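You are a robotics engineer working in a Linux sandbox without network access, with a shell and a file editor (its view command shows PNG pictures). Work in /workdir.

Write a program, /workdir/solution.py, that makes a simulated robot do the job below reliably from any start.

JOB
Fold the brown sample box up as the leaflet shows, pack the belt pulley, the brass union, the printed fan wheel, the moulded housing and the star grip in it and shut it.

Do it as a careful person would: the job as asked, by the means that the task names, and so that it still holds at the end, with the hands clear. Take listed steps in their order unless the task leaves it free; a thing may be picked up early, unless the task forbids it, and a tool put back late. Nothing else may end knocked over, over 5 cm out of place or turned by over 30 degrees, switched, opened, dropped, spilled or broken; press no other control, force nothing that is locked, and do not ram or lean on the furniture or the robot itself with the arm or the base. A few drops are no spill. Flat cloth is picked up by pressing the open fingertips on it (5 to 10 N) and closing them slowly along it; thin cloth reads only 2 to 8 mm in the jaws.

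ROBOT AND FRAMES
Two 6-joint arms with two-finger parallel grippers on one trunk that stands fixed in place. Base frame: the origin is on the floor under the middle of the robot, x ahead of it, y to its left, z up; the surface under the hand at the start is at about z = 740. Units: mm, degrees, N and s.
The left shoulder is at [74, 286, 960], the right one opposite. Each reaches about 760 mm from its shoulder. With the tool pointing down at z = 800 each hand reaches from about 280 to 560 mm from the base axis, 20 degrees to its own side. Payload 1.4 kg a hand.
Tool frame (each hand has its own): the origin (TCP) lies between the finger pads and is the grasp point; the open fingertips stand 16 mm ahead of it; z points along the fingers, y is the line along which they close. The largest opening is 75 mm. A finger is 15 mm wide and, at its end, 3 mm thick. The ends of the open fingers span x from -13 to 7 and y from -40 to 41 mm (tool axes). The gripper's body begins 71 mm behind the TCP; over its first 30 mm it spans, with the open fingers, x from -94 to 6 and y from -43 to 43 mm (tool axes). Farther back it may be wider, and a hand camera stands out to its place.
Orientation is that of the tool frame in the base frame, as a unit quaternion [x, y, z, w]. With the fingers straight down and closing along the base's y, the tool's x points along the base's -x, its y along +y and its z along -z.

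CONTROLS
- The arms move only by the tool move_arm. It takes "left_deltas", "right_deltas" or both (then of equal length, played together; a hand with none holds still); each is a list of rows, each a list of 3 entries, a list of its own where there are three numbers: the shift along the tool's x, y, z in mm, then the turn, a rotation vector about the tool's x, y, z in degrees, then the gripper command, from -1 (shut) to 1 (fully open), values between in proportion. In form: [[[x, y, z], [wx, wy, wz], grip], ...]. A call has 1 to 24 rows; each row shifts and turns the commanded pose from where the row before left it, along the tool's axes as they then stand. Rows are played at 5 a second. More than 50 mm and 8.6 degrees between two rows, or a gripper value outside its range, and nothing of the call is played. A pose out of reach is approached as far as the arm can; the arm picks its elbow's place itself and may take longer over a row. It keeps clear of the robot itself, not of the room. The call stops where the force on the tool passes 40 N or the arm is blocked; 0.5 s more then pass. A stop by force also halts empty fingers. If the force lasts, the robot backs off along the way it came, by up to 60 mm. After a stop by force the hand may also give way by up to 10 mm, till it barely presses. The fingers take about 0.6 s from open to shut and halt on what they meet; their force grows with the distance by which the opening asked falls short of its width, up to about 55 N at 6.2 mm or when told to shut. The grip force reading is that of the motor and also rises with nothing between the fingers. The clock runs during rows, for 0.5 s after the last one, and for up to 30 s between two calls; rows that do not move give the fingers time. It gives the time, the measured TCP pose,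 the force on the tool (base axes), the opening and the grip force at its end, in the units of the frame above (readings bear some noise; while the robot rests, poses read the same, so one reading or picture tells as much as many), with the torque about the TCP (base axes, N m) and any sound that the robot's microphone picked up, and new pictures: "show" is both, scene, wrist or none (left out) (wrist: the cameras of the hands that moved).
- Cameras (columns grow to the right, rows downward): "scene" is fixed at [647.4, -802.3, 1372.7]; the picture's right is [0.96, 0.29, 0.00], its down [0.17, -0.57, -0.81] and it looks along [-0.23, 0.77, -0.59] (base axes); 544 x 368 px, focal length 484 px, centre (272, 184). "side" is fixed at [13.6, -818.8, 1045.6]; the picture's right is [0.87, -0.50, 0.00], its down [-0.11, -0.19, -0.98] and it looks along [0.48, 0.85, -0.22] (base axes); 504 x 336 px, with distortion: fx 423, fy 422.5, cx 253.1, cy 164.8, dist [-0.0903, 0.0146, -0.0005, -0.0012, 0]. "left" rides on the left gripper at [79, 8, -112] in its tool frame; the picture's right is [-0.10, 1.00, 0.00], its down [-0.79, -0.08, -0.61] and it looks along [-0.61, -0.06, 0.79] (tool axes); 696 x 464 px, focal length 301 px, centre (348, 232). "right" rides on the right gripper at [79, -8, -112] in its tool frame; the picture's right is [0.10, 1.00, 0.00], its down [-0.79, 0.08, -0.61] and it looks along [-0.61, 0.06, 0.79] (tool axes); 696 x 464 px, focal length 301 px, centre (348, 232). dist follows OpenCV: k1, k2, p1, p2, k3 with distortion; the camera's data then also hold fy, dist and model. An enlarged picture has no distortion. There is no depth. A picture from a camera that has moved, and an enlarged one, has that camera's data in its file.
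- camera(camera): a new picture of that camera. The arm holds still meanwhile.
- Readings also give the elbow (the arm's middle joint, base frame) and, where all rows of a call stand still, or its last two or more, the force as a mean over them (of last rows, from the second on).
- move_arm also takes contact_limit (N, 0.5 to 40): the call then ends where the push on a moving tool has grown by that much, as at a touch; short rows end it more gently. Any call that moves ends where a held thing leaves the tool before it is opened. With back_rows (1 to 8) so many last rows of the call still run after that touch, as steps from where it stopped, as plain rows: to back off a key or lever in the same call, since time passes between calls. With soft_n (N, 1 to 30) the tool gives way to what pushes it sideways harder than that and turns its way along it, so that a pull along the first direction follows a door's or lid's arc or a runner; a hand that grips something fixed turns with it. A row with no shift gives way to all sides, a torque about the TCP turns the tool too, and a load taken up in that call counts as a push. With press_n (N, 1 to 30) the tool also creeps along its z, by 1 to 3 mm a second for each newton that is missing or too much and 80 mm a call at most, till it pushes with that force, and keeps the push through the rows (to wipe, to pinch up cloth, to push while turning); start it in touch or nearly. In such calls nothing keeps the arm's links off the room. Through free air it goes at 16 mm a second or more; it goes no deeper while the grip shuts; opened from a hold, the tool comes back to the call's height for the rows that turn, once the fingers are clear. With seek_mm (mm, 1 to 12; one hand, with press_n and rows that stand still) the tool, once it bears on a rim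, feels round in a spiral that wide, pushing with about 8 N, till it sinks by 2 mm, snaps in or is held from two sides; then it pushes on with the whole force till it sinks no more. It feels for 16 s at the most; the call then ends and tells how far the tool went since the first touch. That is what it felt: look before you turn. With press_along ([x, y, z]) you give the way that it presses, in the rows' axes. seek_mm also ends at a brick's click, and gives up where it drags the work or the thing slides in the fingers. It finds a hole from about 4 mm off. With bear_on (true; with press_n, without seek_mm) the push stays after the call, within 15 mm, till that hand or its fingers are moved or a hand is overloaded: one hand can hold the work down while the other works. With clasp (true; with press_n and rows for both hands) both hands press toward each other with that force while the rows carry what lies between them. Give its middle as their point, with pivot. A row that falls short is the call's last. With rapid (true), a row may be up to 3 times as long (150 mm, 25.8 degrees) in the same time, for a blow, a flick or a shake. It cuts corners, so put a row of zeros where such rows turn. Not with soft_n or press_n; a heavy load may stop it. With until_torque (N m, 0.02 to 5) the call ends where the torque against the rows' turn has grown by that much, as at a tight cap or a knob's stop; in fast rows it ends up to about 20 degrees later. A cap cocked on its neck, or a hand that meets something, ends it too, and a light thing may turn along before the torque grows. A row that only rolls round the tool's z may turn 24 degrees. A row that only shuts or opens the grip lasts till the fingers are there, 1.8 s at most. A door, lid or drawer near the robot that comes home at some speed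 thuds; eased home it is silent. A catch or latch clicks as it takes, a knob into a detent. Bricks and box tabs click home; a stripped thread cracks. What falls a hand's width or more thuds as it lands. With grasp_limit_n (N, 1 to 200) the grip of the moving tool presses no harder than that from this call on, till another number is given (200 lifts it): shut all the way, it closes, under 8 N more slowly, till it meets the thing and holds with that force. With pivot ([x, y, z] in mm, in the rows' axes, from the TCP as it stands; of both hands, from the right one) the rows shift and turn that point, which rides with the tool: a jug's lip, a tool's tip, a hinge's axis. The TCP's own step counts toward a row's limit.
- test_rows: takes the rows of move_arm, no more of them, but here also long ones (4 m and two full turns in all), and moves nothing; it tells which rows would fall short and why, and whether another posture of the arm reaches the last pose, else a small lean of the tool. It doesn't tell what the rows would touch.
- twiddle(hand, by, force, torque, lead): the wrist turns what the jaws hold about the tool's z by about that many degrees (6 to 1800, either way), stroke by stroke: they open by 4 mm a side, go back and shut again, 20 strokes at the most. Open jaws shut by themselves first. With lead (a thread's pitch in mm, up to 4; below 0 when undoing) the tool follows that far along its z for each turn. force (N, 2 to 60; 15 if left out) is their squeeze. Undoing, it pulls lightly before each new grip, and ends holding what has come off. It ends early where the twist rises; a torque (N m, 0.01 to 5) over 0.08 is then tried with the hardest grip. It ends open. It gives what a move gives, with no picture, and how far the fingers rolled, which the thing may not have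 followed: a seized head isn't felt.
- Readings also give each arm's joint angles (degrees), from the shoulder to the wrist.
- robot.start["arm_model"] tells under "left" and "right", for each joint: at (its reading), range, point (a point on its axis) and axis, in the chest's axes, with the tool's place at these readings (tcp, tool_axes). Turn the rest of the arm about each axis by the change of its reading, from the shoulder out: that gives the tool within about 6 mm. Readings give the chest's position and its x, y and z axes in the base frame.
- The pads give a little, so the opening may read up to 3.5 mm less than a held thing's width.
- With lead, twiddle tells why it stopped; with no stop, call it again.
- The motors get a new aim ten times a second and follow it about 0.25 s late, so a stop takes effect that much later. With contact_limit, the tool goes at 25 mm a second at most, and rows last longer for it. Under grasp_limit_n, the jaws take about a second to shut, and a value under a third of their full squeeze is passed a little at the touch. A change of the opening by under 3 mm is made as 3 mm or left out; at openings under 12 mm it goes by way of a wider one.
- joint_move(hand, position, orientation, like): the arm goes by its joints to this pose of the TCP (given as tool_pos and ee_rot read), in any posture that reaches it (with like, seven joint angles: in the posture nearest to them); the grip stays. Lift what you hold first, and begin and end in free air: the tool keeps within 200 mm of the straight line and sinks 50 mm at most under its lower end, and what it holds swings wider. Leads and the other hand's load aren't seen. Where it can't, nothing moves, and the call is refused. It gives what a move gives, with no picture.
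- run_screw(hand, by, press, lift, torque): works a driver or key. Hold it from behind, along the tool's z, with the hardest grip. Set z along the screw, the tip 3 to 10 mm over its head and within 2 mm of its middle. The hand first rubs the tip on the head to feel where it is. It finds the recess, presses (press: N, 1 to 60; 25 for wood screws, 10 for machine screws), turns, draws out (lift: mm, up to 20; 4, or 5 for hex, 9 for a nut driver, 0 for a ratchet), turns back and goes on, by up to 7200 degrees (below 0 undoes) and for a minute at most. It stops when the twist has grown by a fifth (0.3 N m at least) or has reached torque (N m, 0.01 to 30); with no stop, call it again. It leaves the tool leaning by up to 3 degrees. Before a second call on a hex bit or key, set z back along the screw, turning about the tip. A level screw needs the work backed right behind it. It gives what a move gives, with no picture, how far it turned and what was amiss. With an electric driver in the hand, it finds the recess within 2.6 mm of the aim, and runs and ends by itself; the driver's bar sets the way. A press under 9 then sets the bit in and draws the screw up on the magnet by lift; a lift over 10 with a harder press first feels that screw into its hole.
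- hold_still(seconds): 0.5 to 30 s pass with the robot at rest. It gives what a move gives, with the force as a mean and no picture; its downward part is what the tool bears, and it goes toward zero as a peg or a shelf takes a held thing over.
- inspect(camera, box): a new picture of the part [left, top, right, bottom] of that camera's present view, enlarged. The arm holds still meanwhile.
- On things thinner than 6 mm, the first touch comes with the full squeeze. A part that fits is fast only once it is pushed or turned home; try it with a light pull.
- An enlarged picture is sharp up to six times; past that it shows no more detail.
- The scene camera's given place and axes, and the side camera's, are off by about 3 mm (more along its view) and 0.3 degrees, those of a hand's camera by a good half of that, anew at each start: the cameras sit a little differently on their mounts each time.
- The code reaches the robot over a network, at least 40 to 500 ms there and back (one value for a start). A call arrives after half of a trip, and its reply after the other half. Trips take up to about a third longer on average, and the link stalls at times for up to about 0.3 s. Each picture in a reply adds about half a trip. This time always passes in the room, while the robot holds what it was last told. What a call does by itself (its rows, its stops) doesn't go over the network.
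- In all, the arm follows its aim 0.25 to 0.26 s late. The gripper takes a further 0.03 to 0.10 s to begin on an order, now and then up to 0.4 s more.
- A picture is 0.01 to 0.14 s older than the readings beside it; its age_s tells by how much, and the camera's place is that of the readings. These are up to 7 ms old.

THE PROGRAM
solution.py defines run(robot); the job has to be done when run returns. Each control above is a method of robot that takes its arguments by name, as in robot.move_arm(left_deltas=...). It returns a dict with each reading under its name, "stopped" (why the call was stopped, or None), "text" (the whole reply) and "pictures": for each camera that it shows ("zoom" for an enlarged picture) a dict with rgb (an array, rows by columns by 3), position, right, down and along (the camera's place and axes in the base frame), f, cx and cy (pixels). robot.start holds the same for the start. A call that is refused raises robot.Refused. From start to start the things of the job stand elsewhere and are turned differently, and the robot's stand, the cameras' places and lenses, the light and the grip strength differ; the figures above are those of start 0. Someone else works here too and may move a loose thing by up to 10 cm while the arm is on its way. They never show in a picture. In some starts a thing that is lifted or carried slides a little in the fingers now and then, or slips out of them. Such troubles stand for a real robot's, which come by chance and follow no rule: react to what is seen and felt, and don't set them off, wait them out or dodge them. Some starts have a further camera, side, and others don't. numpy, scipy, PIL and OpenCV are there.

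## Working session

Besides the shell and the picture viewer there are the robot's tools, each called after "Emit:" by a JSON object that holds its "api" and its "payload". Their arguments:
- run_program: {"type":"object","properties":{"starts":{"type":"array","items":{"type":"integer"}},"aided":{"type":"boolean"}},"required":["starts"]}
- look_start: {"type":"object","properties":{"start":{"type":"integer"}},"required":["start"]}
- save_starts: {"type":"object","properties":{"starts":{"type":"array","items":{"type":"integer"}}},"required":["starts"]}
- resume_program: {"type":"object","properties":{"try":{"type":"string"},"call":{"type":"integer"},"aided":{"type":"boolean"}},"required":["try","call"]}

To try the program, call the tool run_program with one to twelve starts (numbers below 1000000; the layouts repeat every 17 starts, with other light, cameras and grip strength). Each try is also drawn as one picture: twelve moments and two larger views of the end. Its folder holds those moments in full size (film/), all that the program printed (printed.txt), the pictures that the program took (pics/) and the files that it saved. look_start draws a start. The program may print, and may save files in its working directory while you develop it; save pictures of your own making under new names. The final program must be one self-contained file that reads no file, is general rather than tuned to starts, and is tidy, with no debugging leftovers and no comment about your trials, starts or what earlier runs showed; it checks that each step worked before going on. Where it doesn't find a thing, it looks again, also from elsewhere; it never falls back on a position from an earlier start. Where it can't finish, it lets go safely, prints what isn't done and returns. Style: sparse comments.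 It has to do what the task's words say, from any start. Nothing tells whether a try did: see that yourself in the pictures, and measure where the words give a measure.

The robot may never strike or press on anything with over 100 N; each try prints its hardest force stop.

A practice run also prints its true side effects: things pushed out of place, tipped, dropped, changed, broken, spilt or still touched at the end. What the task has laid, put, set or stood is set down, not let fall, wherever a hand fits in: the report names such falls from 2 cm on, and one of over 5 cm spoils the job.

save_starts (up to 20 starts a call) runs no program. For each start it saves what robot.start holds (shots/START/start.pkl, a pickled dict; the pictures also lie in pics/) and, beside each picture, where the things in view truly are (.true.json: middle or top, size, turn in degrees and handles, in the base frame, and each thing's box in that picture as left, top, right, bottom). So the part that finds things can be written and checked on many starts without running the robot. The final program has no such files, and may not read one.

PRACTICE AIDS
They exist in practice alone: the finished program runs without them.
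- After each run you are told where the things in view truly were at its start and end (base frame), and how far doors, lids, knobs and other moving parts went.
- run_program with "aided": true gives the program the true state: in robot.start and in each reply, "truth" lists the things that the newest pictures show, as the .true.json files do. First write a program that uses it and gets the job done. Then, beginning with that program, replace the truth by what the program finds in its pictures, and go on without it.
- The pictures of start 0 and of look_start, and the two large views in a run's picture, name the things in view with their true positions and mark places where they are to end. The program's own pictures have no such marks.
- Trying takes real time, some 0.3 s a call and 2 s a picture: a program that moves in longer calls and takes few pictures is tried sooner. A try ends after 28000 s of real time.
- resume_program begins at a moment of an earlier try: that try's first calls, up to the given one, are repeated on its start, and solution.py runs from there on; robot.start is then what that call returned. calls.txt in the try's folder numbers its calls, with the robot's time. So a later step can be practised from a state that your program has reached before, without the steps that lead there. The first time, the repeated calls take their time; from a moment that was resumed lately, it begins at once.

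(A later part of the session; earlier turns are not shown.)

```bash
cd /workdir && cat src/d_move.py src/b_model.py; cat dev/y.py
```

```text
# ---------------------------------------------------------------- moving

class Way:
    """A true tool pose to pass, with the push (at the tool point pt) and the twist to be exerted there."""

    def __init__(self, M, width=None, push=(0, 0, 0), pt=TIP, torque=(0, 0, 0), speed=30, swing=False):
        self.M, self.width, self.speed, self.swing = M, width, speed, swing
        self.push, self.pt, self.torque = A(push, float), A(pt, float), A(torque, float)

    def but(self, **changes):
        return Way(**{**vars(self), **changes})

    def moved(self, D, **changes):
        return self.but(M=D @ self.M, **changes)

    def shifted(self, d, **changes):
        return self.moved(pose(None, d), **changes)

    def seen_from(self, B):
        return self.moved(B, push=B[:3, :3] @ self.push, torque=B[:3, :3] @ self.torque)

    def load(self, k, q):
        joints, M = chain(k, q)
        p = at(M, self.pt)
        return A([axis @ (np.cross(p - J[:3, 3], self.push) / 1000 + self.torque) for axis, J in joints])


class Hands:
    def __init__(self, robot, world):
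        self.robot, self.world, self.reply = robot, world, robot.start
        self.sent = {k: self.reading(k) for k in SIGN}
        self.width = {k: self.reply[k + '_width'] for k in SIGN}
        self.drift = {k: np.zeros(6) for k in SIGN}
        self.aim = {k: ik(k, self.sent[k])[0] for k in SIGN}
        self.load = {k: np.zeros(6) for k in SIGN}
        self.clicks, self.limit, self.lost = 0, 200, set()

    def reading(self, k):
        return pose(Rotation.from_quat(self.reply[k + '_ee_rot']).as_matrix(), self.reply[k + '_tool_pos'])

    def joints(self, k):
        q = ik(k, self.reading(k))[0]
        return q + sag(k, q) + .08 * (q - ik(k, self.sent[k])[0]) - [.1 * self.drift[k][0], 0, 0, 0, 0, 0]

    def where(self, k):
        return self.world.tool(k, self.joints(k))

    def bearing(self, k):
        """The force that the hand exerts."""
        return -A(self.reply[k + '_ft_force'])

    def view(self, k):
        pic = self.reply['pictures'].get(k) or self.robot.camera(camera=k)['pictures'][k]
        return View(k, pic, self.reading(k), self.joints(k), self.reply[k + '_width'])

    def leg(self, k, way):
        """The way from the present aim as a function of 0..1, and the rows it needs."""
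        q0, q1, load0 = self.aim[k], self.world.joints(k, way.M), self.load[k]
        M0, M1, load1 = fk(k, q0), fk(k, q1), way.load(k, q1)

        def point(t):
            q = q0 + (q1 - q0) * t if way.swing else ik(k, blend(M0, M1, t, way.pt))[0]
            return q, load0 + (load1 - load0) * t
        marks = [fk(k, q + load / STIFF) for q, load in map(point, np.linspace(0, 1, 7))]
        steps = [inv(a) @ b for a, b in zip(marks, marks[1:])]
        need = 6 * max(max(np.linalg.norm(D[:3, 3]) / way.speed,
                           np.linalg.norm(turn_of(D)) / min(7.2, 1.5 + way.speed / 3)) for D in steps)
        return point, max(1, int(np.ceil(need)))

    def move(self, plan, rest=0, look=False, **options):
        """plan: for each hand a list of ways, played leg by leg together. False if the arm was stopped."""
        plan = {k: ways if isinstance(ways, list) else [ways] for k, ways in plan.items()}
        rows = {k: [] for k in plan}
        for i in range(max(map(len, plan.values()))):
            ways = {k: ways[min(i, len(ways) - 1)] for k, ways in plan.items()}
            legs = {k: self.leg(k, way) for k, way in ways.items()}
            n = max(need for _, need in legs.values())
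            for k, way in ways.items():
                first = self.width[k]
                change = 0 if way.width is None else way.width - first
                stages = max(1, abs(change) // 3.5)
                for j in range(n):
                    self.width[k] = first + change * np.ceil(stages * (j + 1) / n) / stages
                    q, self.load[k] = legs[k][0]((j + 1) / n)
                    self.drift[k] = np.clip(self.drift[k] + (q - self.aim[k]) / .3, -1, 1)
                    self.aim[k] = q
                    q = q + 1.08 * self.load[k] / STIFF + FRICTION * self.drift[k]
                    rows[k].append((fk(k, np.clip(q, *LIMITS)), self.width[k]))
        return self.play({k: r + r[-1:] * (3 if look else rest) for k, r in rows.items()}, look, **options)

    def squeeze(self, k, force):
        self.width[k], self.limit = 0, force
        self.send({k: [(self.sent[k], 0)] * 4})

    def commanded(self, k):
        """The commanded pose as the motors' effort gives it away."""
        q = ik(k, self.reading(k))[0]
        effort = Way(None, push=self.bearing(k), pt=np.zeros(3), torque=-A(self.reply[k + '_ft_torque']))
        return fk(k, q + effort.load(k, q) / STIFF)

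    def resync(self, k):
        """In free air: makes sure that the robot's commanded pose is the one reckoned with here."""
        M = self.sent[k]
        with suppress(self.robot.Refused):
            self.reply = self.robot.joint_move(hand=k, position=M[:3, 3].tolist(), like=list(self.reply[k + '_joint angles']),
                                               orientation=Rotation.from_matrix(M[:3, :3]).as_quat().tolist())
            self.lost.discard(k)

    def send(self, rows, **options):
        for k in rows:
            options[k + '_deltas'] = []
            for M, width in rows[k]:
                D = inv(self.sent[k]) @ M
                d = np.r_[D[:3, 3], turn_of(D)]
                d /= max(1, np.linalg.norm(d[:3]) / 49, np.linalg.norm(d[3:]) / 8.5)
                self.sent[k] = self.sent[k] @ twist(d)
                options[k + '_deltas'].append([d[:3].tolist(), d[3:].tolist(), float(np.clip(width / 37.5 - 1, -1, 1))])
        self.reply = self.robot.move_arm(grasp_limit_n=self.limit, **options)
        self.clicks += str(self.reply.get('heard')).count('click')

    def play(self, rows, look, carrying=False):
        """Plays the rows, taking up the thread again where the controller has cut in."""
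        done, total, patience = 0, max(map(len, rows.values())), 4
        while done < total:
            last = done + 24 >= total
            self.send({k: r[done:done + 24] for k, r in rows.items()}, **({'show': 'wrist'} if look and last else {}))
            stop = self.reply['stopped']
            if stop:
                self.lost = set(SIGN) - set(rows)
                for k in SIGN:
                    if k in rows or apart(self.commanded(k), self.reading(k)) < apart(self.commanded(k), self.sent[k]) - 15:
                        self.sent[k] = self.reading(k)
                patience -= 1
                if carrying or 'left the tool' not in stop or patience < 0:
                    for k in rows:
                        self.aim[k], self.load[k] = ik(k, self.sent[k])[0], np.zeros(6)
                    return False
                done = min(done + int(re.search(r'row (\d+)', stop)[1]) - 1, max(0, total - 3))
                continue
            done += 24
            for k in rows:
                if re.search(k + ' hand out of reach', self.reply['text']):
                    self.sent[k] = self.commanded(k)
                    self.lost.add(k)
                    if last and patience > 3:
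                        rows, done, total, patience = {k: r[-1:] * 4 for k, r in rows.items()}, 0, 4, 3
        return True


# ---------------------------------------------------------------- box
# Box frame: x from the front wall to the lid, y to the left, origin under the middle of the floor.

def mirrored(half):
    return half + [(u, -v) for u, v in half[::-1]]


def panels():
    """name: (parent, outline when flat); the outline's closing edge is the crease."""
    P = {'floor': (None, mirrored([(-69, 91.3), (69, 91.3)])),
         'front': ('floor', mirrored([(-69, 92.7), (-114.5, 92.7)])),
         'top': ('front', mirrored([(-114.5, 88.8), (-121.3, 88.8)])),
         'inner': ('top', mirrored([(-121.3, 89.1), (-163.9, 85.7), (-163.9, 67.5), (-166.9, 65.5),
                                    (-166.9, 34), (-163.9, 32)])),
         'back': ('floor', mirrored([(69, 92.4), (114.5, 92.4)])),
         'lid': ('back', mirrored([(114.5, 87.5), (242, 87.5)])),
         'tuck': ('lid', mirrored([(242, 82.9), (280.4, 71.4)]))}
    half = {'side': ('floor', [(-66.3, 91.3), (-66.3, 136.9), (66.3, 136.9), (66.3, 91.3)]),
            'front ear': ('side', [(-66.3, 94.4), (-124.3, 94.4), (-124.3, 124.9), (-104, 134.9), (-66.3, 134.9)]),
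            'back ear': ('side', [(66.3, 94.4), (119.3, 94.4), (119.3, 124.8), (100, 134.9), (66.3, 134.9)]),
            'wing': ('lid', [(121.3, 86), (123, 94.5), (127.5, 101.5), (135, 108.7), (147, 116.8), (162, 124.4),
                             (223, 124.4), (237.3, 86)])}
    for k, s in SIGN.items():
        for name, (parent, points) in half.items():
            P[f'{k} {name}'] = (f'{k} side' if parent == 'side' else parent, [(u, s * v) for u, v in points])
    return {n: (parent, A([(u, v, HALF_CARD) for u, v in points])) for n, (parent, points) in P.items()}


HALF_CARD = 1.4
PANELS = panels()
FLAPS = list(PANELS)[1:]
CREASES = {}
for _name in FLAPS:
    _rim = PANELS[_name][1]
    _axis = unit(_rim[-1] - _rim[0])
    CREASES[_name] = (_axis * np.sign(np.cross(_axis, _rim.mean(0) - _rim[0])[2]), _rim[0])


def folded(angles):
    """Each panel's move away from its flat place."""
    F = {'floor': np.eye(4)}
    for n in FLAPS:
        F[n] = F[PANELS[n][0]] @ about(CREASES[n][0], angles[n], CREASES[n][1])
    return F


def flap_frame(name, angles):
    """Origin in the middle of the crease, x toward the free edge, z the way it folds."""
    axis, rim = CREASES[name][0], PANELS[name][1]
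    return folded(angles)[name] @ pose(np.stack([np.cross(Z, axis), -axis, Z], 1), (rim[0] + rim[-1]) / 2)


def rim_points():
    rows = []
    for i, name in enumerate(FLAPS):
        rim = PANELS[name][1]
        spin = np.sign(np.cross(rim, np.roll(rim, -1, 0))[:, 2].sum())
        for j, (a, b) in enumerate(zip(rim, np.roll(rim, -1, 0))):
            crease = j == len(rim) - 1
            shared = any(PANELS[c][0] == name and abs(np.cross(CREASES[c][0], [a, b] - CREASES[c][1])).max() < 2
                         for c in FLAPS)
            length = np.linalg.norm(b - a)
            if length > 8 and not shared:
                d = (b - a) / length
                rows += [(a + d * t, d, spin * np.cross(d, Z), i, crease)
                         for t in np.linspace(2.5, length - 2.5, max(2, int(length / 4)))]
    return [A(column) for column in zip(*rows)]


RIM, RIM_ALONG, RIM_OUT, RIM_FLAP, RIM_CREASE = rim_points()


import pickle,builtins,base64,zlib,traceback
np.set_printoptions(precision=1,suppress=True,linewidth=220)
_log=None;VIEWS=[];I=lambda v:' '.join(f'{x:.0f}' for x in v);DRY=False;FEED=False;ZOOM=True
def print(*a):
    global _log
    if _log is None: _log=open('log.txt','w')
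    builtins.print(*a,file=_log,flush=True)
class Spy:
    def __init__(s,robot,n=0): s.r=robot;s.start=robot.start;s.Refused=robot.Refused;s.n=n;s.ang={};s.B=None;s.tilt=(0,0);s.things={};s.take(robot.start)
    def take(s,r):
        s.t=r.get('clock',0)
        for t in r.get('truth') or []:
            if 'now' in t: s.ang[t['name'][17:].replace('lid wing','wing').replace('wall top','top').replace(' wall','').replace('lid flap','tuck')]=(t['now'],s.n)
            elif t['name']=='brown sample box': s.B=pose(rot(Z,t['yaw']+90),[*t['centre'][:2],740]);s.tilt=(t['tilt'],t['centre'][2])
            s.things[t['name']]=t
        if r.get('stopped'): print('STOP',s.n,r['stopped'][:150])
        for l in r.get('text','').split('\n'):
            if 'truth' in l[:8]: continue
            if ('short' in l or 'clear of' in l) and not r.get('stopped'): print('SHORT',s.n,l[:200])
            if l.startswith('heard'): print('SOUND',s.n,l[:120])
    def __getattr__(s,name):
        def f(**k):
            r=getattr(s.r,name)(**k);s.n+=1;s.take(r);return r
        return f
    def a(s,*names): return [(s.ang[n][0] if s.ang[n][1]==s.n else f'({s.ang[n][0]})') if n in s.ang else '?' for n in names]
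def audit(j,plan):
    for k,v in plan.items():
        w=min(v,key=lambda w:room(k,w.M))
        if room(k,w.M)<1: print('LIMIT',j.robot.n,k,I(ik(k,w.M)[0]),round(ik(k,w.M)[1]))
    n=max(map(len,plan.values()));worst={}
    F=folded(j.world.angles());B=j.world.box();rim=at(B,np.einsum('nij,nj->ni',A([F[f] for f in FLAPS])[RIM_FLAP],np.c_[RIM,np.ones(len(RIM))])[:,:3])
    def low(k,v): worst[k]=min(worst.get(k,99),v)
    for i in range(n):
        M={k:plan[k][min(i,len(plan[k])-1)].M if k in plan else LAST.get(k,j.hands.where(k)) for k in SIGN}
        low('hands',gap(M['left'],M['right']))
        for k in plan:
            P=at(M[k],HULL);ax=at(M[k],[[-44,0,z] for z in range(-115,-240,-15)])
            low('beam '+k,np.hypot(np.maximum(P[:,0]-140,0),np.maximum(abs(P[:,2]-868)-22,0)).min()-28)
            low('table '+k,P[:,2].min()-745);low('box '+k,cdist(P[:-8],rim).min())
    LAST.update({k:v[-1].M for k,v in plan.items()})
    for k,v in worst.items():
        if v<(15 if k=='hands' else 18 if 'table' in k else 8): print('CLASH',j.robot.n,k,round(v))
LAST={}
def spy_look(j,v):
    s=j.robot;w=j.world
    VIEWS.append(dict(n=s.n,k=v.k,pic=v.pic,tool=j.hands.reading(v.k),q=v.q,x=w.x.copy(),P=w.P.copy(),play=dict(w.play),ang=dict(s.ang),B=s.B,tilt=s.tilt,width=j.hands.reply[v.k+'_width']))
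    if FEED:
        for n,(a,i) in s.ang.items():
            if i>=s.n-1 and abs(a-w.angle(n))>1.5: w.expect(n,a,2)
    return at(inv(w.box())@j.hands.where(v.k),TIP)
def spy_looked(j,v,b,g):
    d=at(inv(j.world.box())@j.hands.where(v.k),TIP)-b
    if j.robot.n>6 and (abs(d).max()>8 or g[1].sum()>12): print('  look',j.robot.n,v.k,g.sum(1),d)
def zoom(j,P,size,cam='side'):
    pics=j.pics;cam=cam if cam in pics else 'scene';c=pics[cam];C=hand(c['position'],c['along'],c['right'],(0,0,0));Pc=at(inv(C)@j.world.box(),P);m=project(c,Pc);h=size/2*c['f']/Pc[2];H,W=c['size']
    j.robot.inspect(camera=cam,box=[int(x) for x in (max(0,m[0]-h*W/H),max(0,m[1]-h),min(W,m[0]+h*W/H),min(H,m[1]+h))])
def rep(j,tag,k=None,pt=TIP,names=(),**kw):
    if 'zoom' in kw and ZOOM: zoom(j,*kw['zoom'])
    s=j.robot;B=j.world.box();D=inv(B)@s.B if s.B is not None else np.eye(4)
    print(s.n,tag,*(['|',I(at(inv(B)@j.hands.where(k),pt)),'| F',I(B[:3,:3].T@j.hands.bearing(k)),'w',round(j.hands.reply[k+'_width'])] if k else []),'| dB',I([*D[:2,3],turn_of(D)[2],s.tilt[0]]),'|',*s.a(*names))
def snapshot(j):
    return dict(n=j.robot.n,t=j.robot.t,spy={k:getattr(j.robot,k) for k in('ang','B','things')},world=vars(j.world),hands={k:v for k,v in vars(j.hands).items() if k not in('robot','world','reply')},job={k:v for k,v in vars(j).items() if k not in('robot','world','hands','views')})
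RESUME=None;RESUMES=[];TRIES=3;UNTIL=None
def run(robot):
    global RESUME
    st=None
    if RESUMES:
        sts=[(a,pickle.loads(zlib.decompress(base64.b64decode(b)))) for a,b in RESUMES]
        a,st=min(sts,key=lambda x:sum(np.linalg.norm(x[1]['hands']['sent'][k][:3,3]-robot.start[k+'_tool_pos']) for k in SIGN)*(1 if 't' not in x[1] else 0)+abs(x[1].get('t',robot.start['clock'])-robot.start['clock']));RESUME=(a,)
    spy=Spy(robot,st['n'] if st else 0)
    if st:
        spy.ang={**st['spy']['ang'],**spy.ang};spy.things={**st['spy']['things'],**spy.things};spy.B=st['spy']['B'] if spy.B is None else spy.B
    j=Job(spy)
    if st: j.world.play=dict.fromkeys(FLAPS,2);vars(j.world).update(st['world']);vars(j.hands).update(st['hands']);vars(j).update(st['job'])
    else: j.pics={n:{**{k:v for k,v in c.items() if k!='rgb'},'size':c['rgb'].shape[:2]} for n,c in robot.start['pictures'].items()}
    steps=j.steps()
    try:
        for i,(n,step) in enumerate(zip(NAMES,steps)):
            if st and i<NAMES.index(RESUME[0]): continue
            MARKS[n]=pickle.dumps(snapshot(j));print('#',n,spy.n,round(spy.t))
            if st and RECOVER and n==RESUME[0]: j.recover(step)
            if n in HOOKS: HOOKS[n](j)
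            if j.attempt(step,TRIES) or n==UNTIL: break
    except Exception: print(traceback.format_exc()[-700:])
    MARKS['end']=pickle.dumps(snapshot(j));pickle.dump(MARKS,open('marks.pkl','wb'));pickle.dump(VIEWS,open('views.pkl','wb'))
TRACE=[];MARKS={};RECOVER=False;HOOKS={}
NAMES=['calibrate','clear','straighten','left side','right side','left ears','right ears','front','back ears','back','tuck','wings','pack','shut']
def failed(j,i,e):
    print('FAILED',j.robot.n,e,[f.name for f in traceback.extract_tb(e.__traceback__)][1:]);MARKS[f'fail{sum(k.startswith("fail") for k in MARKS)}']=pickle.dumps(snapshot(j))
```

```bash
cd /workdir && ls runs 2>/dev/null | tail -20; ls | head -40; cat dev/sum; cat dev/lg; cat dev/b | head -60
```

```text
074_start1710
074_start1711
074_start1712
074_start1714
074_start1715
075_start1708
076_start1708
077_start1708
078_start1717
078_start1720
078_start1721
078_start1722
078_start1724
078_start1725
078_start1730
078_start1733
078_start1734
078_start1739
078_start1741
078_start1758
dev
pics
runs
shots
solution.py
src
start0
tmp
#!/bin/bash
# dev/sum RUN : one line per notable event
cd /workdir; date; for d in runs/$1*; do echo "== ${d##*/} $(grep '^#' $d/log.txt | tail -1) | $(tail -1 $d/log.txt | cut -c1-70)"; grep -E "FAILED|STOP|SHORT|LIMIT|refold|slipped|recovered|Traceback|Error|CLASH.*(hands|table)|resync" $d/log.txt | cut -c1-${2:-130} | head -${3:-12}; done
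#!/bin/bash
cd /workdir; date; d=$(ls -d runs/* | tail -${1:-1}); for x in $d; do echo == $x; cat $x/log.txt $x/printed.txt; done
#!/usr/bin/env python3
"""dev/b [until=STEP] [from=RUN:MARK[:STEP]] [NAME=value ...]  builds a dev solution.py"""
import sys,glob,pickle,zlib,base64,ast
s=''.join(open(f).read() for f in sorted(glob.glob('/workdir/src/[a-y]*.py')))+open('/workdir/dev/y.py').read()
for a in sys.argv[1:]:
    k,v=a.split('=',1)
    if k=='until': s+=f'UNTIL={v!r}\n'
    elif k=='from':
        r,m,*st=v.split(':');d=sorted(glob.glob(f'/workdir/runs/{r}*'))[-1];b=pickle.load(open(d+'/marks.pkl','rb'))[m]
        s+=f'RESUMES.append(({(st or [m])[0]!r},{base64.b64encode(zlib.compress(b)).decode()!r}))\n';print('resume',d.split('/')[-1],'call',pickle.loads(b)['n'])
    elif k=='add': s+=open(v).read()
    else: s+=f'{k}={v}\n'
ast.parse(s);open('/workdir/solution.py','w').write(s)
```

```bash
cd /workdir && for s in 1721 1725 1739; do echo "=== $s"; sed -n '/^# shut/,$p' runs/078_start$s/log.txt | grep -v "CLASH.*box" | cut -c1-170 | head -24; done; echo; for s in 1717 1720 1722 1724 1730 1733 1734 1741 1758; do echo "=== $s"; sed -n '/^# shut/,$p' runs/078_start$s/log.txt | grep -E "astride|l64|push|down|forth|off" | cut -c1-150; done
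```

```text
=== 1721
# shut 220 670
222 nudged | 155 77 83 | F 1 -1 0 w 0 | dB -3 4 1 0 | 112.8 111.1 28.7 -0.9 64.9
224 looked | 94 106 97 | F -1 0 -0 w 74 | dB -3 4 1 0 | 103.6 99.9 28.2
226 astride | -22 108 0 | F 1 -1 -6 w 0 | dB -3 2 1 0 | 29.4 -0.9 64.9 (103.6) 99.8
227 upright | -22 108 1 | F -0 -0 -5 w 0 | dB -46 17 -16 0 | (29.4) 5.5 64.8 (103.6) 99.7
228 l64 16 -15 13 | -22 107 1 | F -1 -1 -4 w 0 | dB -45 15 3 0 | 90.3 24.3 72.9 103.3 99.6
FAILED 228 the lid does not come down ['shut', 'swing_lid', 'check']
  look 235 left [75 13] [ 7. 34. -0.]
236 recovered 255 -19 -18 89 85 94 43 8 63 91 87 89 101 89 86 89 97 | dB -4 2 0 0 |
CLASH 236 beam right -28
SHORT 237 right hand out of reach, approached as far as the arm can: row 10 (row 10: the arm would meet the robot's body; short by 3.0 mm and 1.0 degrees)
SHORT 238 right hand out of reach, approached as far as the arm can: row 1 (row 1: the arm would meet the robot's body; short by 19.0 mm and 6.0 degrees)
CLASH 238 beam right -28
SHORT 239 right hand out of reach, approached as far as the arm can: row 1 (row 1: the arm would meet the robot's body; short by 41.0 mm and 9.0 degrees)
SHORT 240 right hand out of reach, approached as far as the arm can: row 1 (row 1: the arm would meet the robot's body; short by 48.0 mm and 5.0 degrees)
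FAILED 240 the card is not between the fingers ['recover', 'straighten', 'slide', 'take_hold', 'holds_card', 'check']
SHORT 241 right hand out of reach, approached as far as the arm can: row 1 (row 1: the arm would meet the robot's body; short by 33.0 mm and 4.0 degrees)
SHORT 247 right hand out of reach, approached as far as the arm can: row 3 (row 3: the arm would meet the robot's body; short by 17.0 mm and 5.0 degrees)
  look 249 left [135   1] [-0.9 10.8  0.1]
  look 249 right [134   0] [  1.9 -11.7  -0.1]
  refold right side 1559 72 (90.9)
  refold right wing 993 78 99.5
  look 250 left [130   2] [-3.7 10.9  0.1]
  look 250 right [178   3] [  1.5 -11.2  -0.1]
=== 1725
# shut 272 849
274 nudged | 159 72 86 | F 1 -0 -1 w 0 | dB 12 1 0 0 | 103.7 100.9 27.8 -1.3 64.8
276 looked | 94 103 102 | F 1 0 -1 w 74 | dB 12 1 -0 0 | 103.6 100.8 27.8
278 astride | -30 89 47 | F 3 0 -14 w 0 | dB 12 1 -0 0 | (27.8) -1.3 64.8 (103.6) 100.7
279 upright | -30 89 47 | F 1 -2 -13 w 0 | dB 11 1 -0 0 | (27.8) 22.0 64.8 103.5 100.6
280 l64 -2 -2 2 | -30 89 47 | F -1 0 -12 w 0 | dB 11 1 -1 0 | (27.8) 63.1 64.6 103.4 (100.6)
282 push 0.4 -58 49 67 16 50 83 | -21 53 76 | F 3 3 -2 w 75 | dB 11 1 -1 0 | (27.8) 64.5 87.0 103.4 (100.6)
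283 push 1.3 -55 50 66 18 50 82 | -19 53 76 | F 2 -0 -2 w 75 | dB 11 1 -1 0 | (27.8) 65.4 89.2 103.4 (100.6)
284 down -57 52 60 16 53 78 | -21 57 71 | F 5 7 -15 w 75 | dB 11 1 -0 0 | (27.8) 69.2 89.4 103.3 (100.6)
285 forth -70 53 57 4 54 70 | -33 57 65 | F -1 1 -6 w 75 | dB 12 1 -0 0 | (27.8) 73.0 83.2 103.3 (100.6)
286 off -87 52 62 -12 52 59 | -49 55 62 | F -1 2 0 w 75 | dB 11 1 -0 0 | (27.8) 83.5 48.3 103.3 (100.6)
287 up | -49 58 88 | F -1 -0 1 w 75 | dB 11 1 -0 0 | (27.8) 69.7 51.1 103.3 (100.6)
288 pressed | -54 3 54 | F 1 1 -11 w 26 | dB 11 -2 1 0 | (27.8) 91.1 6.3 103.1 100.2
  look 290 left [ 34 132] [-0.  0. -0.]
  look 290 right [  1 143] [-0. -0.  0.]
FAILED 290 the box is not as expected ['overlook', 'arrive', 'check']
  look 297 left [158  29] [-236.5  -19.8   -0.1]
  look 297 right [160  36] [ 1.7  1.1 -0.1]
  refold back 1329 0 52.0
  refold lid 10711 24 53.9
  refold tuck 537 96 32.3
  refold right wing 761 77 100.2
  look 298 left [137  39] [-2.7 -0.5  0. ]
298 recovered 398 -70 -36 91 90 101 51 55 96 91 84 87 91 91 84 95 99 | dB 10 9 -0 0 |
=== 1739
# shut 304 908
306 nudged | 158 77 81 | F 3 -2 -0 w 0 | dB 18 4 0 0 | 104.3 109.1 24.2 -1.4 64.7
  look 308 right [117  23] [-0.2  1.2  0. ]
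308 looked | 96 103 102 | F 3 -1 -0 w 75 | dB 18 4 -0 0 | 103.5 98.5 28.0
310 astride | -31 88 47 | F 3 -1 -16 w 0 | dB 18 4 1 0 | (28.0) -1.4 64.7 (103.5) 98.4
311 upright | -31 88 47 | F 1 -1 -14 w 0 | dB 17 4 -0 0 | (28.0) 24.2 64.7 103.4 98.3
312 l64 -2 -5 -5 | -31 88 47 | F 1 0 -14 w 0 | dB 17 4 -0 0 | (28.0) 67.6 64.6 103.4 (98.3)
314 push 0.4 -56 48 61 18 48 76 | -19 51 70 | F 1 2 -3 w 75 | dB 17 4 -0 0 | (28.0) 66.8 95.9 103.4 (98.3)
315 down -62 50 52 11 50 67 | -26 54 61 | F 3 5 -14 w 75 | dB 17 4 -0 0 | (28.0) 74.7 95.7 103.4 (98.3)
316 forth -62 52 53 11 51 67 | -26 55 62 | F -2 2 -8 w 75 | dB 17 4 -0 0 | (28.0) 73.8 95.5 103.4 (98.3)
317 off -65 54 65 10 51 68 | -27 56 68 | F -5 1 -5 w 75 | dB 16 5 -0 0 | (28.0) 72.9 94.9 103.4 (98.3)
318 up | -44 59 85 | F -1 -1 -0 w 75 | dB 9 7 2 0 | (28.0) 65.5 65.5 103.4 (98.3)
320 pressed | -54 4 54 | F 0 1 -13 w 26 | dB 12 -15 5 0 | (28.0) 90.4 8.4 103.3 (98.3)
  look 322 left [193  35] [-186.    39.7   -0.3]
LIMIT 322 left 41 77 14 91 78 -37 -75
  look 323 left [121  43] [ 0. -0. -0.]
  look 323 right [160   4] [-8.   5.1 -0.6]
323 seen 36 58 | dB 11 17 1 0 | (28.0) (62.1)
FAILED 323 the card has sprung back ['check']
  look 330 left [147   0] [-54.6 -45.3   0.1]
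331 recovered 395 -157 -58 93 85 94 37 56 29 93 87 83 107 88 87 56 94 | dB 10 18 1 0 |
LIMIT 331 left 38 81 14 102 51 -116 -24
LIMIT 332 left 38 85 14 98 51 -116 -19
STOP 333 stopped in row 4 (left hand): the force on the tool passed its limit at 40 N (the readings are from after the stop); the commanded pose is now the mea

=== 1717
243 astride | -28 90 48 | F 4 -1 -16 w 0 | dB -1 -3 0 0 | (33.0) -0.5 64.5 (103.6) 98.5
245 l64 2 -5 -1 | -28 89 47 | F -0 0 -16 w 0 | dB -3 -4 -2 0 | (33.0) 63.9 64.2 103.3 (98.4)
247 push 0.4 -53 45 62 20 45 78 | -17 49 72 | F 2 1 -2 w 75 | dB -3 -4 -2 0 | (33.0) 63.3 98.0 103.3 (98.4)
248 down -58 47 44 15 48 60 | -22 51 54 | F -0 1 -8 w 75 | dB -3 -4 -1 0 | (33.0) 80.8 102.8 103.3 (98.4)
249 forth -58 47 44 15 47 59 | -22 51 53 | F -4 -1 -2 w 75 | dB -3 -4 -2 0 | (33.0) 80.9 102.5 103.3 (98.4)
250 off -96 42 52 -21 42 46 | -58 46 51 | F -4 -5 -0 w 75 | dB -3 -4 -2 0 | (33.0) 92.7 87.5 103.3 (98.4)
=== 1720
298 astride | -30 87 48 | F -2 -2 -13 w 0 | dB 4 -2 -0 0 | (28.2) -1.1 64.4 (103.6) 98.4
300 l64 -2 -2 -5 | -30 87 48 | F 2 -1 -15 w 0 | dB 3 -2 -0 0 | (28.2) 67.2 64.3 103.4 (98.3)
302 push 0.4 -56 50 62 17 50 77 | -20 54 71 | F 2 2 -3 w 75 | dB 3 -2 -0 0 | (28.2) 65.2 96.3 103.4 (98.3)
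303 push 1.3 -54 49 61 20 49 76 | -17 53 70 | F 1 1 -2 w 75 | dB 3 -2 -0 0 | (28.2) 67.6 97.6 103.4 (98.3)
304 down -59 51 46 14 51 61 | -23 55 55 | F -2 -2 -8 w 75 | dB 3 -2 -0 0 | (28.2) 81.9 99.2 103.3 (98.3)
305 forth -59 51 46 15 51 61 | -22 55 55 | F -4 1 -4 w 75 | dB 3 -2 -0 0 | (28.2) 82.3 99.0 103.3 (98.3)
306 off -81 53 58 -6 52 57 | -44 56 59 | F -4 -1 -2 w 75 | dB 3 -2 -0 0 | (28.2) 84.8 94.4 111.7 (98.3)
=== 1722
271 astride | -32 88 47 | F -1 -2 -15 w 0 | dB 16 2 -0 0 | (27.8) -1.2 65.0 (103.5) 98.1
273 l64 -1 -4 -4 | -32 88 47 | F -0 -1 -15 w 0 | dB 15 1 -1 0 | (27.8) 66.4 64.7 103.4 (98.0)
275 push 0.4 -54 47 61 19 48 76 | -18 51 70 | F 2 1 -3 w 75 | dB 15 1 -1 0 | (27.8) 65.8 102.2 103.4 (98.0)
276 down -61 50 45 13 51 60 | -24 54 54 | F 0 1 -9 w 75 | dB 15 1 -0 0 | (27.8) 83.9 97.8 103.4 (98.0)
277 forth -60 51 46 14 51 60 | -24 54 55 | F -6 -1 -4 w 75 | dB 15 1 -1 0 | (27.8) 84.3 97.6 103.4 (98.0)
278 off -79 53 60 -4 52 58 | -42 56 61 | F -4 -1 -3 w 75 | dB 14 1 -1 0 | (27.8) 84.3 94.6 111.5 (98.0)
=== 1724
235 astride | -28 89 48 | F 1 0 -16 w 0 | dB -7 9 1 0 | (28.1) -1.1 64.7 (103.6) 98.6
237 l64 0 -6 -5 | -29 88 48 | F 2 -0 -16 w 0 | dB -8 9 1 0 | (28.1) 67.7 64.4 103.3 (98.6)
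239 push 0.4 -53 48 60 20 49 76 | -17 52 70 | F 1 -2 -2 w 75 | dB -8 9 1 0 | (28.1) 70.1 95.9 103.3 (98.6)
240 down -59 50 47 15 51 62 | -22 54 56 | F 1 3 -10 w 75 | dB -7 8 1 0 | (28.1) 82.8 95.2 103.2 (98.6)
241 forth -58 49 47 15 50 62 | -22 53 56 | F -3 1 -3 w 74 | dB -8 8 1 0 | (28.1) 83.1 95.0 103.2 (98.6)
242 off -76 52 58 -1 51 58 | -39 55 60 | F -3 -1 -3 w 75 | dB -8 8 1 0 | (28.1) 84.0 94.8 113.6 (98.6)
=== 1730
221 astride | -32 88 47 | F 1 -1 -16 w 0 | dB 3 -3 -0 0 | (28.5) -0.8 64.6 (103.5) 98.0
223 l64 2 -3 -3 | -33 88 47 | F -1 -2 -15 w 0 | dB 2 -3 -0 0 | (28.5) 65.2 64.3 103.3 (98.0)
225 push 0.4 -53 47 62 20 47 77 | -17 51 71 | F 3 3 -3 w 75 | dB 2 -3 -0 0 | (28.5) 65.3 99.8 103.3 (98.0)
226 down -58 48 44 15 49 60 | -22 53 54 | F -1 1 -8 w 75 | dB 2 -3 -0 0 | (28.5) 83.9 99.9 103.3 (98.0)
227 forth -58 48 45 15 49 60 | -22 52 54 | F -3 -1 -2 w 75 | dB 2 -3 -0 0 | (28.5) 84.1 99.8 103.3 (98.0)
228 off -79 49 59 -4 49 57 | -41 53 60 | F -3 -1 -1 w 75 | dB 2 -3 -0 0 | (28.5) 86.0 93.2 104.0 (98.0)
=== 1733
237 astride | -34 88 47 | F 1 0 -15 w 0 | dB 5 -5 -0 0 | (27.8) -1.0 64.3 (103.6) 98.7
239 l64 -1 -2 -2 | -34 87 47 | F 1 -2 -15 w 0 | dB 4 -6 -1 0 | (27.8) 65.2 64.0 103.3 (98.6)
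241 push 0.4 -54 49 63 19 49 78 | -18 52 72 | F 2 1 -3 w 75 | dB 4 -6 -1 0 | (27.8) 68.3 94.2 103.3 (98.6)
242 down -60 50 47 14 52 62 | -24 55 56 | F 0 0 -10 w 75 | dB 4 -6 -1 0 | (27.8) 82.6 96.2 103.3 (98.6)
243 forth -59 50 46 14 51 61 | -23 54 55 | F -4 1 -3 w 75 | dB 4 -6 -1 0 | (27.8) 83.2 95.9 103.2 (98.6)
244 off -79 52 59 -4 51 57 | -41 55 59 | F -4 2 0 w 75 | dB 4 -6 -1 0 | (27.8) 85.2 93.7 105.4 (98.6)
=== 1734
240 astride | -27 88 47 | F 2 -1 -16 w 0 | dB 1 -3 -0 0 | (32.6) -0.5 64.7 (103.6) 98.6
242 l64 4 -4 -2 | -27 88 48 | F 0 -1 -15 w 0 | dB -1 -4 -0 0 | (32.6) 64.2 64.4 103.3 (98.6)
244 push 0.4 -51 44 62 22 45 78 | -15 48 72 | F 7 6 -3 w 75 | dB -1 -4 -0 0 | (32.6) 64.8 99.4 103.3 (98.6)
245 down -57 45 45 16 47 60 | -21 50 54 | F -0 0 -9 w 75 | dB -0 -3 -0 0 | (32.6) 82.3 101.5 103.3 (98.6)
246 forth -58 46 45 16 46 60 | -21 50 54 | F -5 2 -3 w 74 | dB -1 -4 -0 0 | (32.6) 82.1 101.3 103.3 (98.6)
247 off -75 46 58 -0 46 57 | -38 50 59 | F -3 0 -1 w 75 | dB -1 -4 -0 0 | (32.6) 84.8 94.4 103.8 (98.6)
=== 1741
227 astride | -31 88 49 | F 6 -2 -18 w 0 | dB -2 10 1 0 | (31.9) -0.9 66.0 (103.6) 99.8
229 l64 1 -5 -2 | -31 87 49 | F 2 -2 -17 w 0 | dB -3 9 0 0 | (31.9) 65.6 65.8 103.4 (99.7)
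231 push 0.4 -52 46 63 21 46 78 | -16 50 72 | F 2 1 -3 w 75 | dB -3 9 0 0 | (31.9) 63.8 94.4 103.4 (99.7)
232 down -58 48 49 16 49 64 | -22 52 58 | F 1 4 -10 w 75 | dB -3 9 0 0 | (31.9) 77.8 95.8 103.3 (99.7)
233 forth -58 48 49 16 48 63 | -21 51 58 | F -1 5 -4 w 74 | dB -3 9 0 0 | (31.9) 78.3 95.2 103.3 (99.7)
234 off -76 49 60 -1 48 58 | -38 52 61 | F -3 0 -2 w 75 | dB -3 9 0 0 | (31.9) 82.8 95.5 114.7 (99.7)
=== 1758
237 astride | -33 88 48 | F 1 -1 -16 w 0 | dB -7 9 1 0 | (34.5) -0.6 65.5 (103.6) 101.0
239 l64 0 -4 -5 | -33 87 48 | F 2 -1 -15 w 0 | dB -10 7 -0 0 | (34.5) 66.3 65.2 103.4 (101.0)
241 push 0.4 -55 48 61 19 48 76 | -18 52 70 | F 2 2 -4 w 75 | dB -10 7 -0 0 | (34.5) 69.9 95.8 103.3 (101.0)
242 down -59 49 44 15 50 60 | -23 54 54 | F -0 -0 -11 w 75 | dB -10 7 -0 0 | (34.5) 84.3 96.9 103.2 (101.0)
243 forth -58 49 45 15 50 60 | -22 54 54 | F -4 -0 -4 w 74 | dB -10 7 -0 0 | (34.5) 84.6 96.8 103.2 (101.0)
244 off -74 52 59 1 50 58 | -37 55 60 | F -7 -4 -0 w 75 | dB -10 7 -0 0 | (34.5) 83.5 95.1 107.5 (101.0)
```

```bash
cd /workdir && cat src/c_see.py | sed -n 1,260p
```

```text
# ---------------------------------------------------------------- seeing

def tints(pic, blur=.6):
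    """The picture with its colour cast taken out, and where it shows card (1) or the green table (-1)."""
    rgb = cv2.GaussianBlur(pic['rgb'].astype(np.float32), (0, 0), blur)
    green = rgb[..., 1] - rgb[..., ::2].mean(2) > .11 * (rgb.mean(2) + 10)
    if green.sum() > 3000:
        gain = A([136, 180, 165]) / np.median(rgb[green], 0)
        rgb *= gain / gain.mean()
    r, g, b = (rgb / (rgb.mean(2, keepdims=True) + 10)).transpose(2, 0, 1)
    card, table = (r - g > .06) & (r - b > .22), (r - g < -.1) & (2 * g - r - b > .15) & (rgb[..., 1] > 42)
    return rgb, np.ascontiguousarray(card - table.astype(np.float32))


def project(pic, P):
    return P[..., :2] / np.maximum(P[..., 2:], 5) * pic['f'] + [pic['cx'] - .5, pic['cy'] - .5]


def sample(image, m):
    m = m.astype(np.float32)
    return cv2.remap(image, m[..., 0], m[..., 1], cv2.INTER_LINEAR, borderValue=np.nan)


def fingertip(pic, guess):
    """The pixel where a finger's outline has narrowed to 8 px."""
    u, v = np.round(guess).astype(int)
    patch = pic['rgb'][v - 16:v + 16, u - 20:u + 21].mean(2)
    lo, hi = np.percentile(patch, [4, 70])
    dark = cv2.resize(patch, None, fx=4, fy=4) < (lo + hi) / 2
    width = dark.sum(1) / 4
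    i = np.argmax(width >= 8)
    if hi < 2 * lo + 20 or width[:8].any() or not 0 < i < 110:
        return None
    rows = np.arange(i - 4, i + 5)
    column = np.nonzero(dark[rows])[1].mean()
    row = np.polyval(np.polyfit(width[rows], rows, 1), 8)
    return A([u - 20, v - 16]) + (A([column, row]) - 1.5) / 4


def agrees(votes):
    return votes[0].sum() > 15 + 3 * votes[1].sum()


class View:
    """One hand camera picture with the joint angles at which it was taken."""

    def __init__(self, k, pic, tool, q, width):
        self.k, self.pic, self.q = k, pic, q
        self.mount = inv(tool) @ hand(pic['position'], pic['along'], pic['right'], (0, 0, 0))
        self.rgb, self.kind = tints(pic)
        self.red = self.rgb[..., 0] - self.rgb[..., 1]
        self.fingers, points = np.zeros(self.kind.shape, np.uint8), finger_points(width + .1)
        for s in (1, -1):
            outline = project(pic, at(inv(self.mount), points[(points[:, 1] * s > 0) & (points[:, 2] < 8)]))
            cv2.fillConvexPoly(self.fingers, cv2.convexHull(np.round(outline).astype(np.int32)), 1)
        self.kind[self.fingers > 0] = 0

    def silhouette(self, C, F):
        mask = np.zeros(self.kind.shape, np.uint8)
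        for name, (_, rim) in PANELS.items():
            P = at(C @ F[name], rim)
            if P[:, 2].max() > 20:
                m = project(self.pic, P)
                cv2.fillPoly(mask, [np.round(np.clip(m, -2e4, 2e4) * 8).astype(np.int32)], 1, shift=3)
        return mask


class World:
    """Kalman filter over both arms' errors (base, joints, camera mount), the box's pose and its creases."""
    ARM = {'left': 0, 'right': 18}
    BOX = 36
    FLAP = {name: 42 + i for i, name in enumerate(FLAPS)}

    def __init__(self, table):
        arm = [8, 5, 1.5, .2, .4, .01, .8, .5, .6, 2.5, 2.5, 2.5, 1.2, 1.2, 3, .15, .15, .15]
        self.x = np.zeros(42 + len(FLAPS))
        for k, i in self.ARM.items():
            self.x[i:i + 9] = [-2, 0, -.4, .17 * SIGN[k], -.95, 0, 0, .5, -.25]
        self.x[self.BOX + 2] = table
        self.P = np.diag(A(arm * 2 + [30, 30, .3, .01, .01, 10] + [.05] * len(FLAPS)) ** 2)
        self.last = {}
        self.play = dict.fromkeys(FLAPS, 0)

    def base(self, k, x):
        origin = pose(None, (60, 300 * SIGN[k], 960))
        return origin @ twist(x[self.ARM[k]:]) @ inv(origin)

    def tool(self, k, q, x=None):
        x = self.x if x is None else x
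        i = self.ARM[k]
        return self.base(k, x) @ fk(k, q + x[i + 6:i + 12])

    def joints(self, k, M):
        i = self.ARM[k]
        q = ik(k, inv(self.base(k, self.x)) @ M)[0] - self.x[i + 6:i + 12]
        return q - sag(k, q)

    def camera(self, view, x=None):
        x = self.x if x is None else x
        return self.tool(view.k, view.q, x) @ view.mount @ twist(x[self.ARM[view.k] + 12:])

    def box(self, x=None):
        b = (self.x if x is None else x)[self.BOX:]
        return pose(rot(Z, b[5]) @ rot(Y, b[4]) @ rot(X, b[3]), b[:3])

    def angles(self, x=None):
        return dict(zip(FLAPS, (self.x if x is None else x)[42:]))

    def angle(self, name):
        return self.x[self.FLAP[name]]

    def rim(self):
        """Points on the flaps' edges, in the base frame."""
        F = folded(self.angles())
        return np.vstack([at(self.box() @ F[name], RIM[RIM_FLAP == i]) for i, name in enumerate(FLAPS)])

    def reset(self, i, value, spread):
        self.x[i] = value
        self.P[i], self.P[:, i] = 0, 0
        self.P[i, i] = spread ** 2

    def expect(self, name, value, spread):
        self.reset(self.FLAP[name], value, spread)
        self.play[name] = 1.5 * spread

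    def place(self, B):
        self.x[self.BOX:self.BOX + 2] = B[:2, 3]
        self.x[self.BOX + 5] = np.degrees(np.arctan2(B[1, 0], B[0, 0]))

    def loosen(self, mm, deg):
        for j, spread in ((0, mm), (1, mm), (5, deg)):
            self.P[self.BOX + j, self.BOX + j] += spread ** 2

    def fit_mount(self, view):
        s, i = SIGN[view.k], self.ARM[view.k] + 12
        for mark in ([5, -38.9 * s, 14], [5.05, 39.4 * s, 14]):
            def pixel(d):
                return project(view.pic, at(inv(view.mount @ twist(d)), mark))
            d = self.x[i:i + 6]
            seen = fingertip(view.pic, pixel(d))
            if seen is not None:
                H = np.zeros((2, len(self.x)))
                H[:, i:i + 6] = A([pixel(d + e * .01) - pixel(d) for e in np.eye(6)]).T / .01
                S, miss = H @ self.P @ H.T + np.eye(2) * .3, seen - pixel(d)
                if miss @ np.linalg.solve(S, miss) < 14:
                    K = self.P @ H.T @ np.linalg.inv(S)
                    self.x, self.P = self.x + K @ miss, self.P - K @ H @ self.P

    def outline(self, view, x):
        """Points on the box's outline: pixels, outward normals, and how they move with x and with camera play."""
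        def seen_from(y):
            return inv(self.camera(view, y)) @ self.box(y)
        C, F = seen_from(x), folded(self.angles(x))
        M = A([C @ F[n] for n in FLAPS])[RIM_FLAP]
        R = M[:, :3, :3]
        P, along, out = (np.einsum('nij,nj->ni', R, v) for v in (RIM, RIM_ALONG, RIM_OUT))
        P += M[:, :3, 3]
        across = np.cross(P, along)
        across /= np.linalg.norm(across, axis=1)[:, None]
        across *= np.sign((across * out).sum(1))[:, None]
        rise = abs((across * R[:, :, 2]).sum(1))
        P += across * (HALF_CARD * np.where(RIM_CREASE, 1, rise * np.where((P * out).sum(1) < 0, .2, 1)))[:, None]
        m = project(view.pic, P)
        normal = across[:, :2] / np.linalg.norm(across[:, :2], axis=1)[:, None]
        mask = view.silhouette(C, F).astype(np.float32)
        px = view.pic['f'] / np.maximum(P[:, 2], 5)
        beyond = sample(mask, m[:, None] + normal[:, None] * (A([2, 4])[None] + .6 * px[:, None])[..., None])
        keep = (P[:, 2] > 25) & (beyond.sum(1) == 0)
        P, m, normal, px, flap = P[keep], m[keep], normal[keep], px[keep], RIM_FLAP[keep]
        grad = np.c_[normal, -(normal * P[:, :2]).sum(1) / P[:, 2]] * px[:, None]
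        play = np.c_[grad, np.radians(np.cross(P, grad))]
        J = np.zeros((len(P), len(x)))
        for j in [*range(self.ARM[view.k], self.ARM[view.k] + 18), *range(self.BOX, self.BOX + 6)]:
            D = seen_from(x + np.eye(len(x))[j] * .01) @ inv(C)
            J[:, j] = play @ np.r_[D[:3, 3], turn_of(D)] / .01
        for i, name in enumerate(FLAPS):
            rows = flap == i
            while name != 'floor':
                axis, point = (C @ F[name])[:3, :3] @ CREASES[name][0], at(C @ F[name], CREASES[name][1])
                J[rows, self.FLAP[name]] = play[rows] @ np.r_[np.radians(np.cross(point, axis)), axis]
                name = PANELS[name][0]
        return m, normal, px, np.c_[J, play], flap

    @staticmethod
    def edges(view, m, normal, reach):
        """How far along each normal the picture turns from card to table."""
        ts = np.arange(-reach.max() - 3, reach.max() + 3.1, .5)
        S = m[:, None] + normal[:, None] * ts[None, :, None]
        kind, red = sample(view.kind, S), sample(view.red, S)
        fall = np.nan_to_num(red[:, 4:-8] - red[:, 8:-4])
        far = abs(ts[6:-6]) / reach[:, None]
        score = np.where((kind[:, :-12] > .4) & (kind[:, 12:] < -.4) & (far <= 1), fall * (1 - .3 * far), 0)
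        k = score.argmax(1)
        window = red[np.arange(len(k))[:, None], k[:, None] + np.arange(13)]
        share = np.clip((window - window[:, -1:]) / (window[:, :1] - window[:, -1:] + 1e-6), 0, 1)
        return np.nan_to_num(ts[k] + .5 * (share.sum(1) - .5)), score.max(1) > 4

    def fit(self, view, spread, start):
        """Fits the outline. Gives the state, its covariance, and for each flap the points for and against."""
        n = len(self.x)
        prior = np.zeros((n + 6, n + 6))
        prior[:n, :n], prior[n:, n:] = spread, np.diag(A([.3, .3, .3, .05, .05, .05]) ** 2)
        know, d, P = np.linalg.inv(prior), np.r_[start, np.zeros(6)], prior
        for shrink in (1, .6, .35, .2, .1, .05, 0, 0):
            m, normal, px, J, flap = self.outline(view, self.x + d[:n])
            if len(m) < 10:
                return self.x, self.P, np.zeros((2, len(FLAPS)), int)
            m += normal * (J[:, n:] @ d[n:])[:, None]
            reach = np.clip(3 * np.sqrt((J @ (shrink ** 2 * prior + (shrink < 1) * P) * J).sum(1)), 3, 45)
            off, found = self.edges(view, m, normal, reach)
            noise, step = .4 + (.45 * px) ** 2, np.zeros(n + 6)
            for soft in (reach / 2, reach / 4, reach / 6):
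                miss = off - J @ step
                w = found / noise / (1 + (miss / np.maximum(soft, .5 + .15 * px)) ** 2) ** 2
                P = np.linalg.inv(know + J.T @ (J * w[:, None]))
                step = P @ (J.T @ (w * off) - know @ d)
            d += step
        good = found & (abs(off - J @ step) < .8 + .4 * px)
        inside, outside = (sample(view.kind, (m + normal * (J @ step + s * (1.5 + px))[:, None])[None])[0] for s in (-1, 1))
        bad = (inside < -.6) | (outside > .6)
        votes = A([np.bincount(flap[rows], minlength=len(FLAPS)) for rows in (good, bad & ~good)])
        return self.x + d[:n], (P + P.T)[:n, :n] / 2, votes

    def update(self, view):
        """Takes a picture in, looking farther afield if it disagrees. Gives each flap's points for and against."""
        i, n = self.ARM[view.k] + 6, len(self.x)
        moved = np.minimum(abs(view.q - self.last.get(view.k, view.q)), 60)
        self.P[range(i, i + 6), range(i, i + 6)] += A([.03, .03, .03, .08, .08, .08]) ** 2 * moved / 30
        self.last[view.k] = view.q
        loose = np.zeros(n)
        loose[self.BOX:] = [8, 8, 0, 0, 0, 3] + [self.play[name] for name in FLAPS]
        chance, best = np.random.default_rng(0), None
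        for attempt in range(7):
            spread = self.P + np.diag(loose ** 2) * min(attempt, 2) ** 2 / 2
            x, P, votes = self.fit(view, spread, chance.normal(0, 1.2 * loose) * (attempt > 2))
            score = votes[0].sum() - votes[1].sum() - 6 * (attempt > 0)
            if best is None or score > best[0]:
                best = score, x, P, votes
            if best[3][1].sum() < 3 + .05 * best[3][0].sum():
                break
        _, x, P, votes = best
        if agrees(votes):
            self.x, self.P = x, P
        return votes

    def refold(self, views, *names):
        """Searches these creases' angles anew, and takes them if the card is covered much better. Gives the gain."""
        shots = [(view, inv(self.camera(view)) @ self.box()) for view in views]

        def cover(angles):
            F = folded({**self.angles(), **dict(zip(names, angles))})
            return sum(cv2.sumElems(view.kind * view.silhouette(C, F))[0] for view, C in shots)
        best = max(itertools.product(range(0, 109, 6), repeat=len(names)), key=cover)
        gain = cover(best) - cover(())
        if gain > 900:
            for name, angle in zip(names, best):
                self.expect(name, angle, 4)
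        return gain
```

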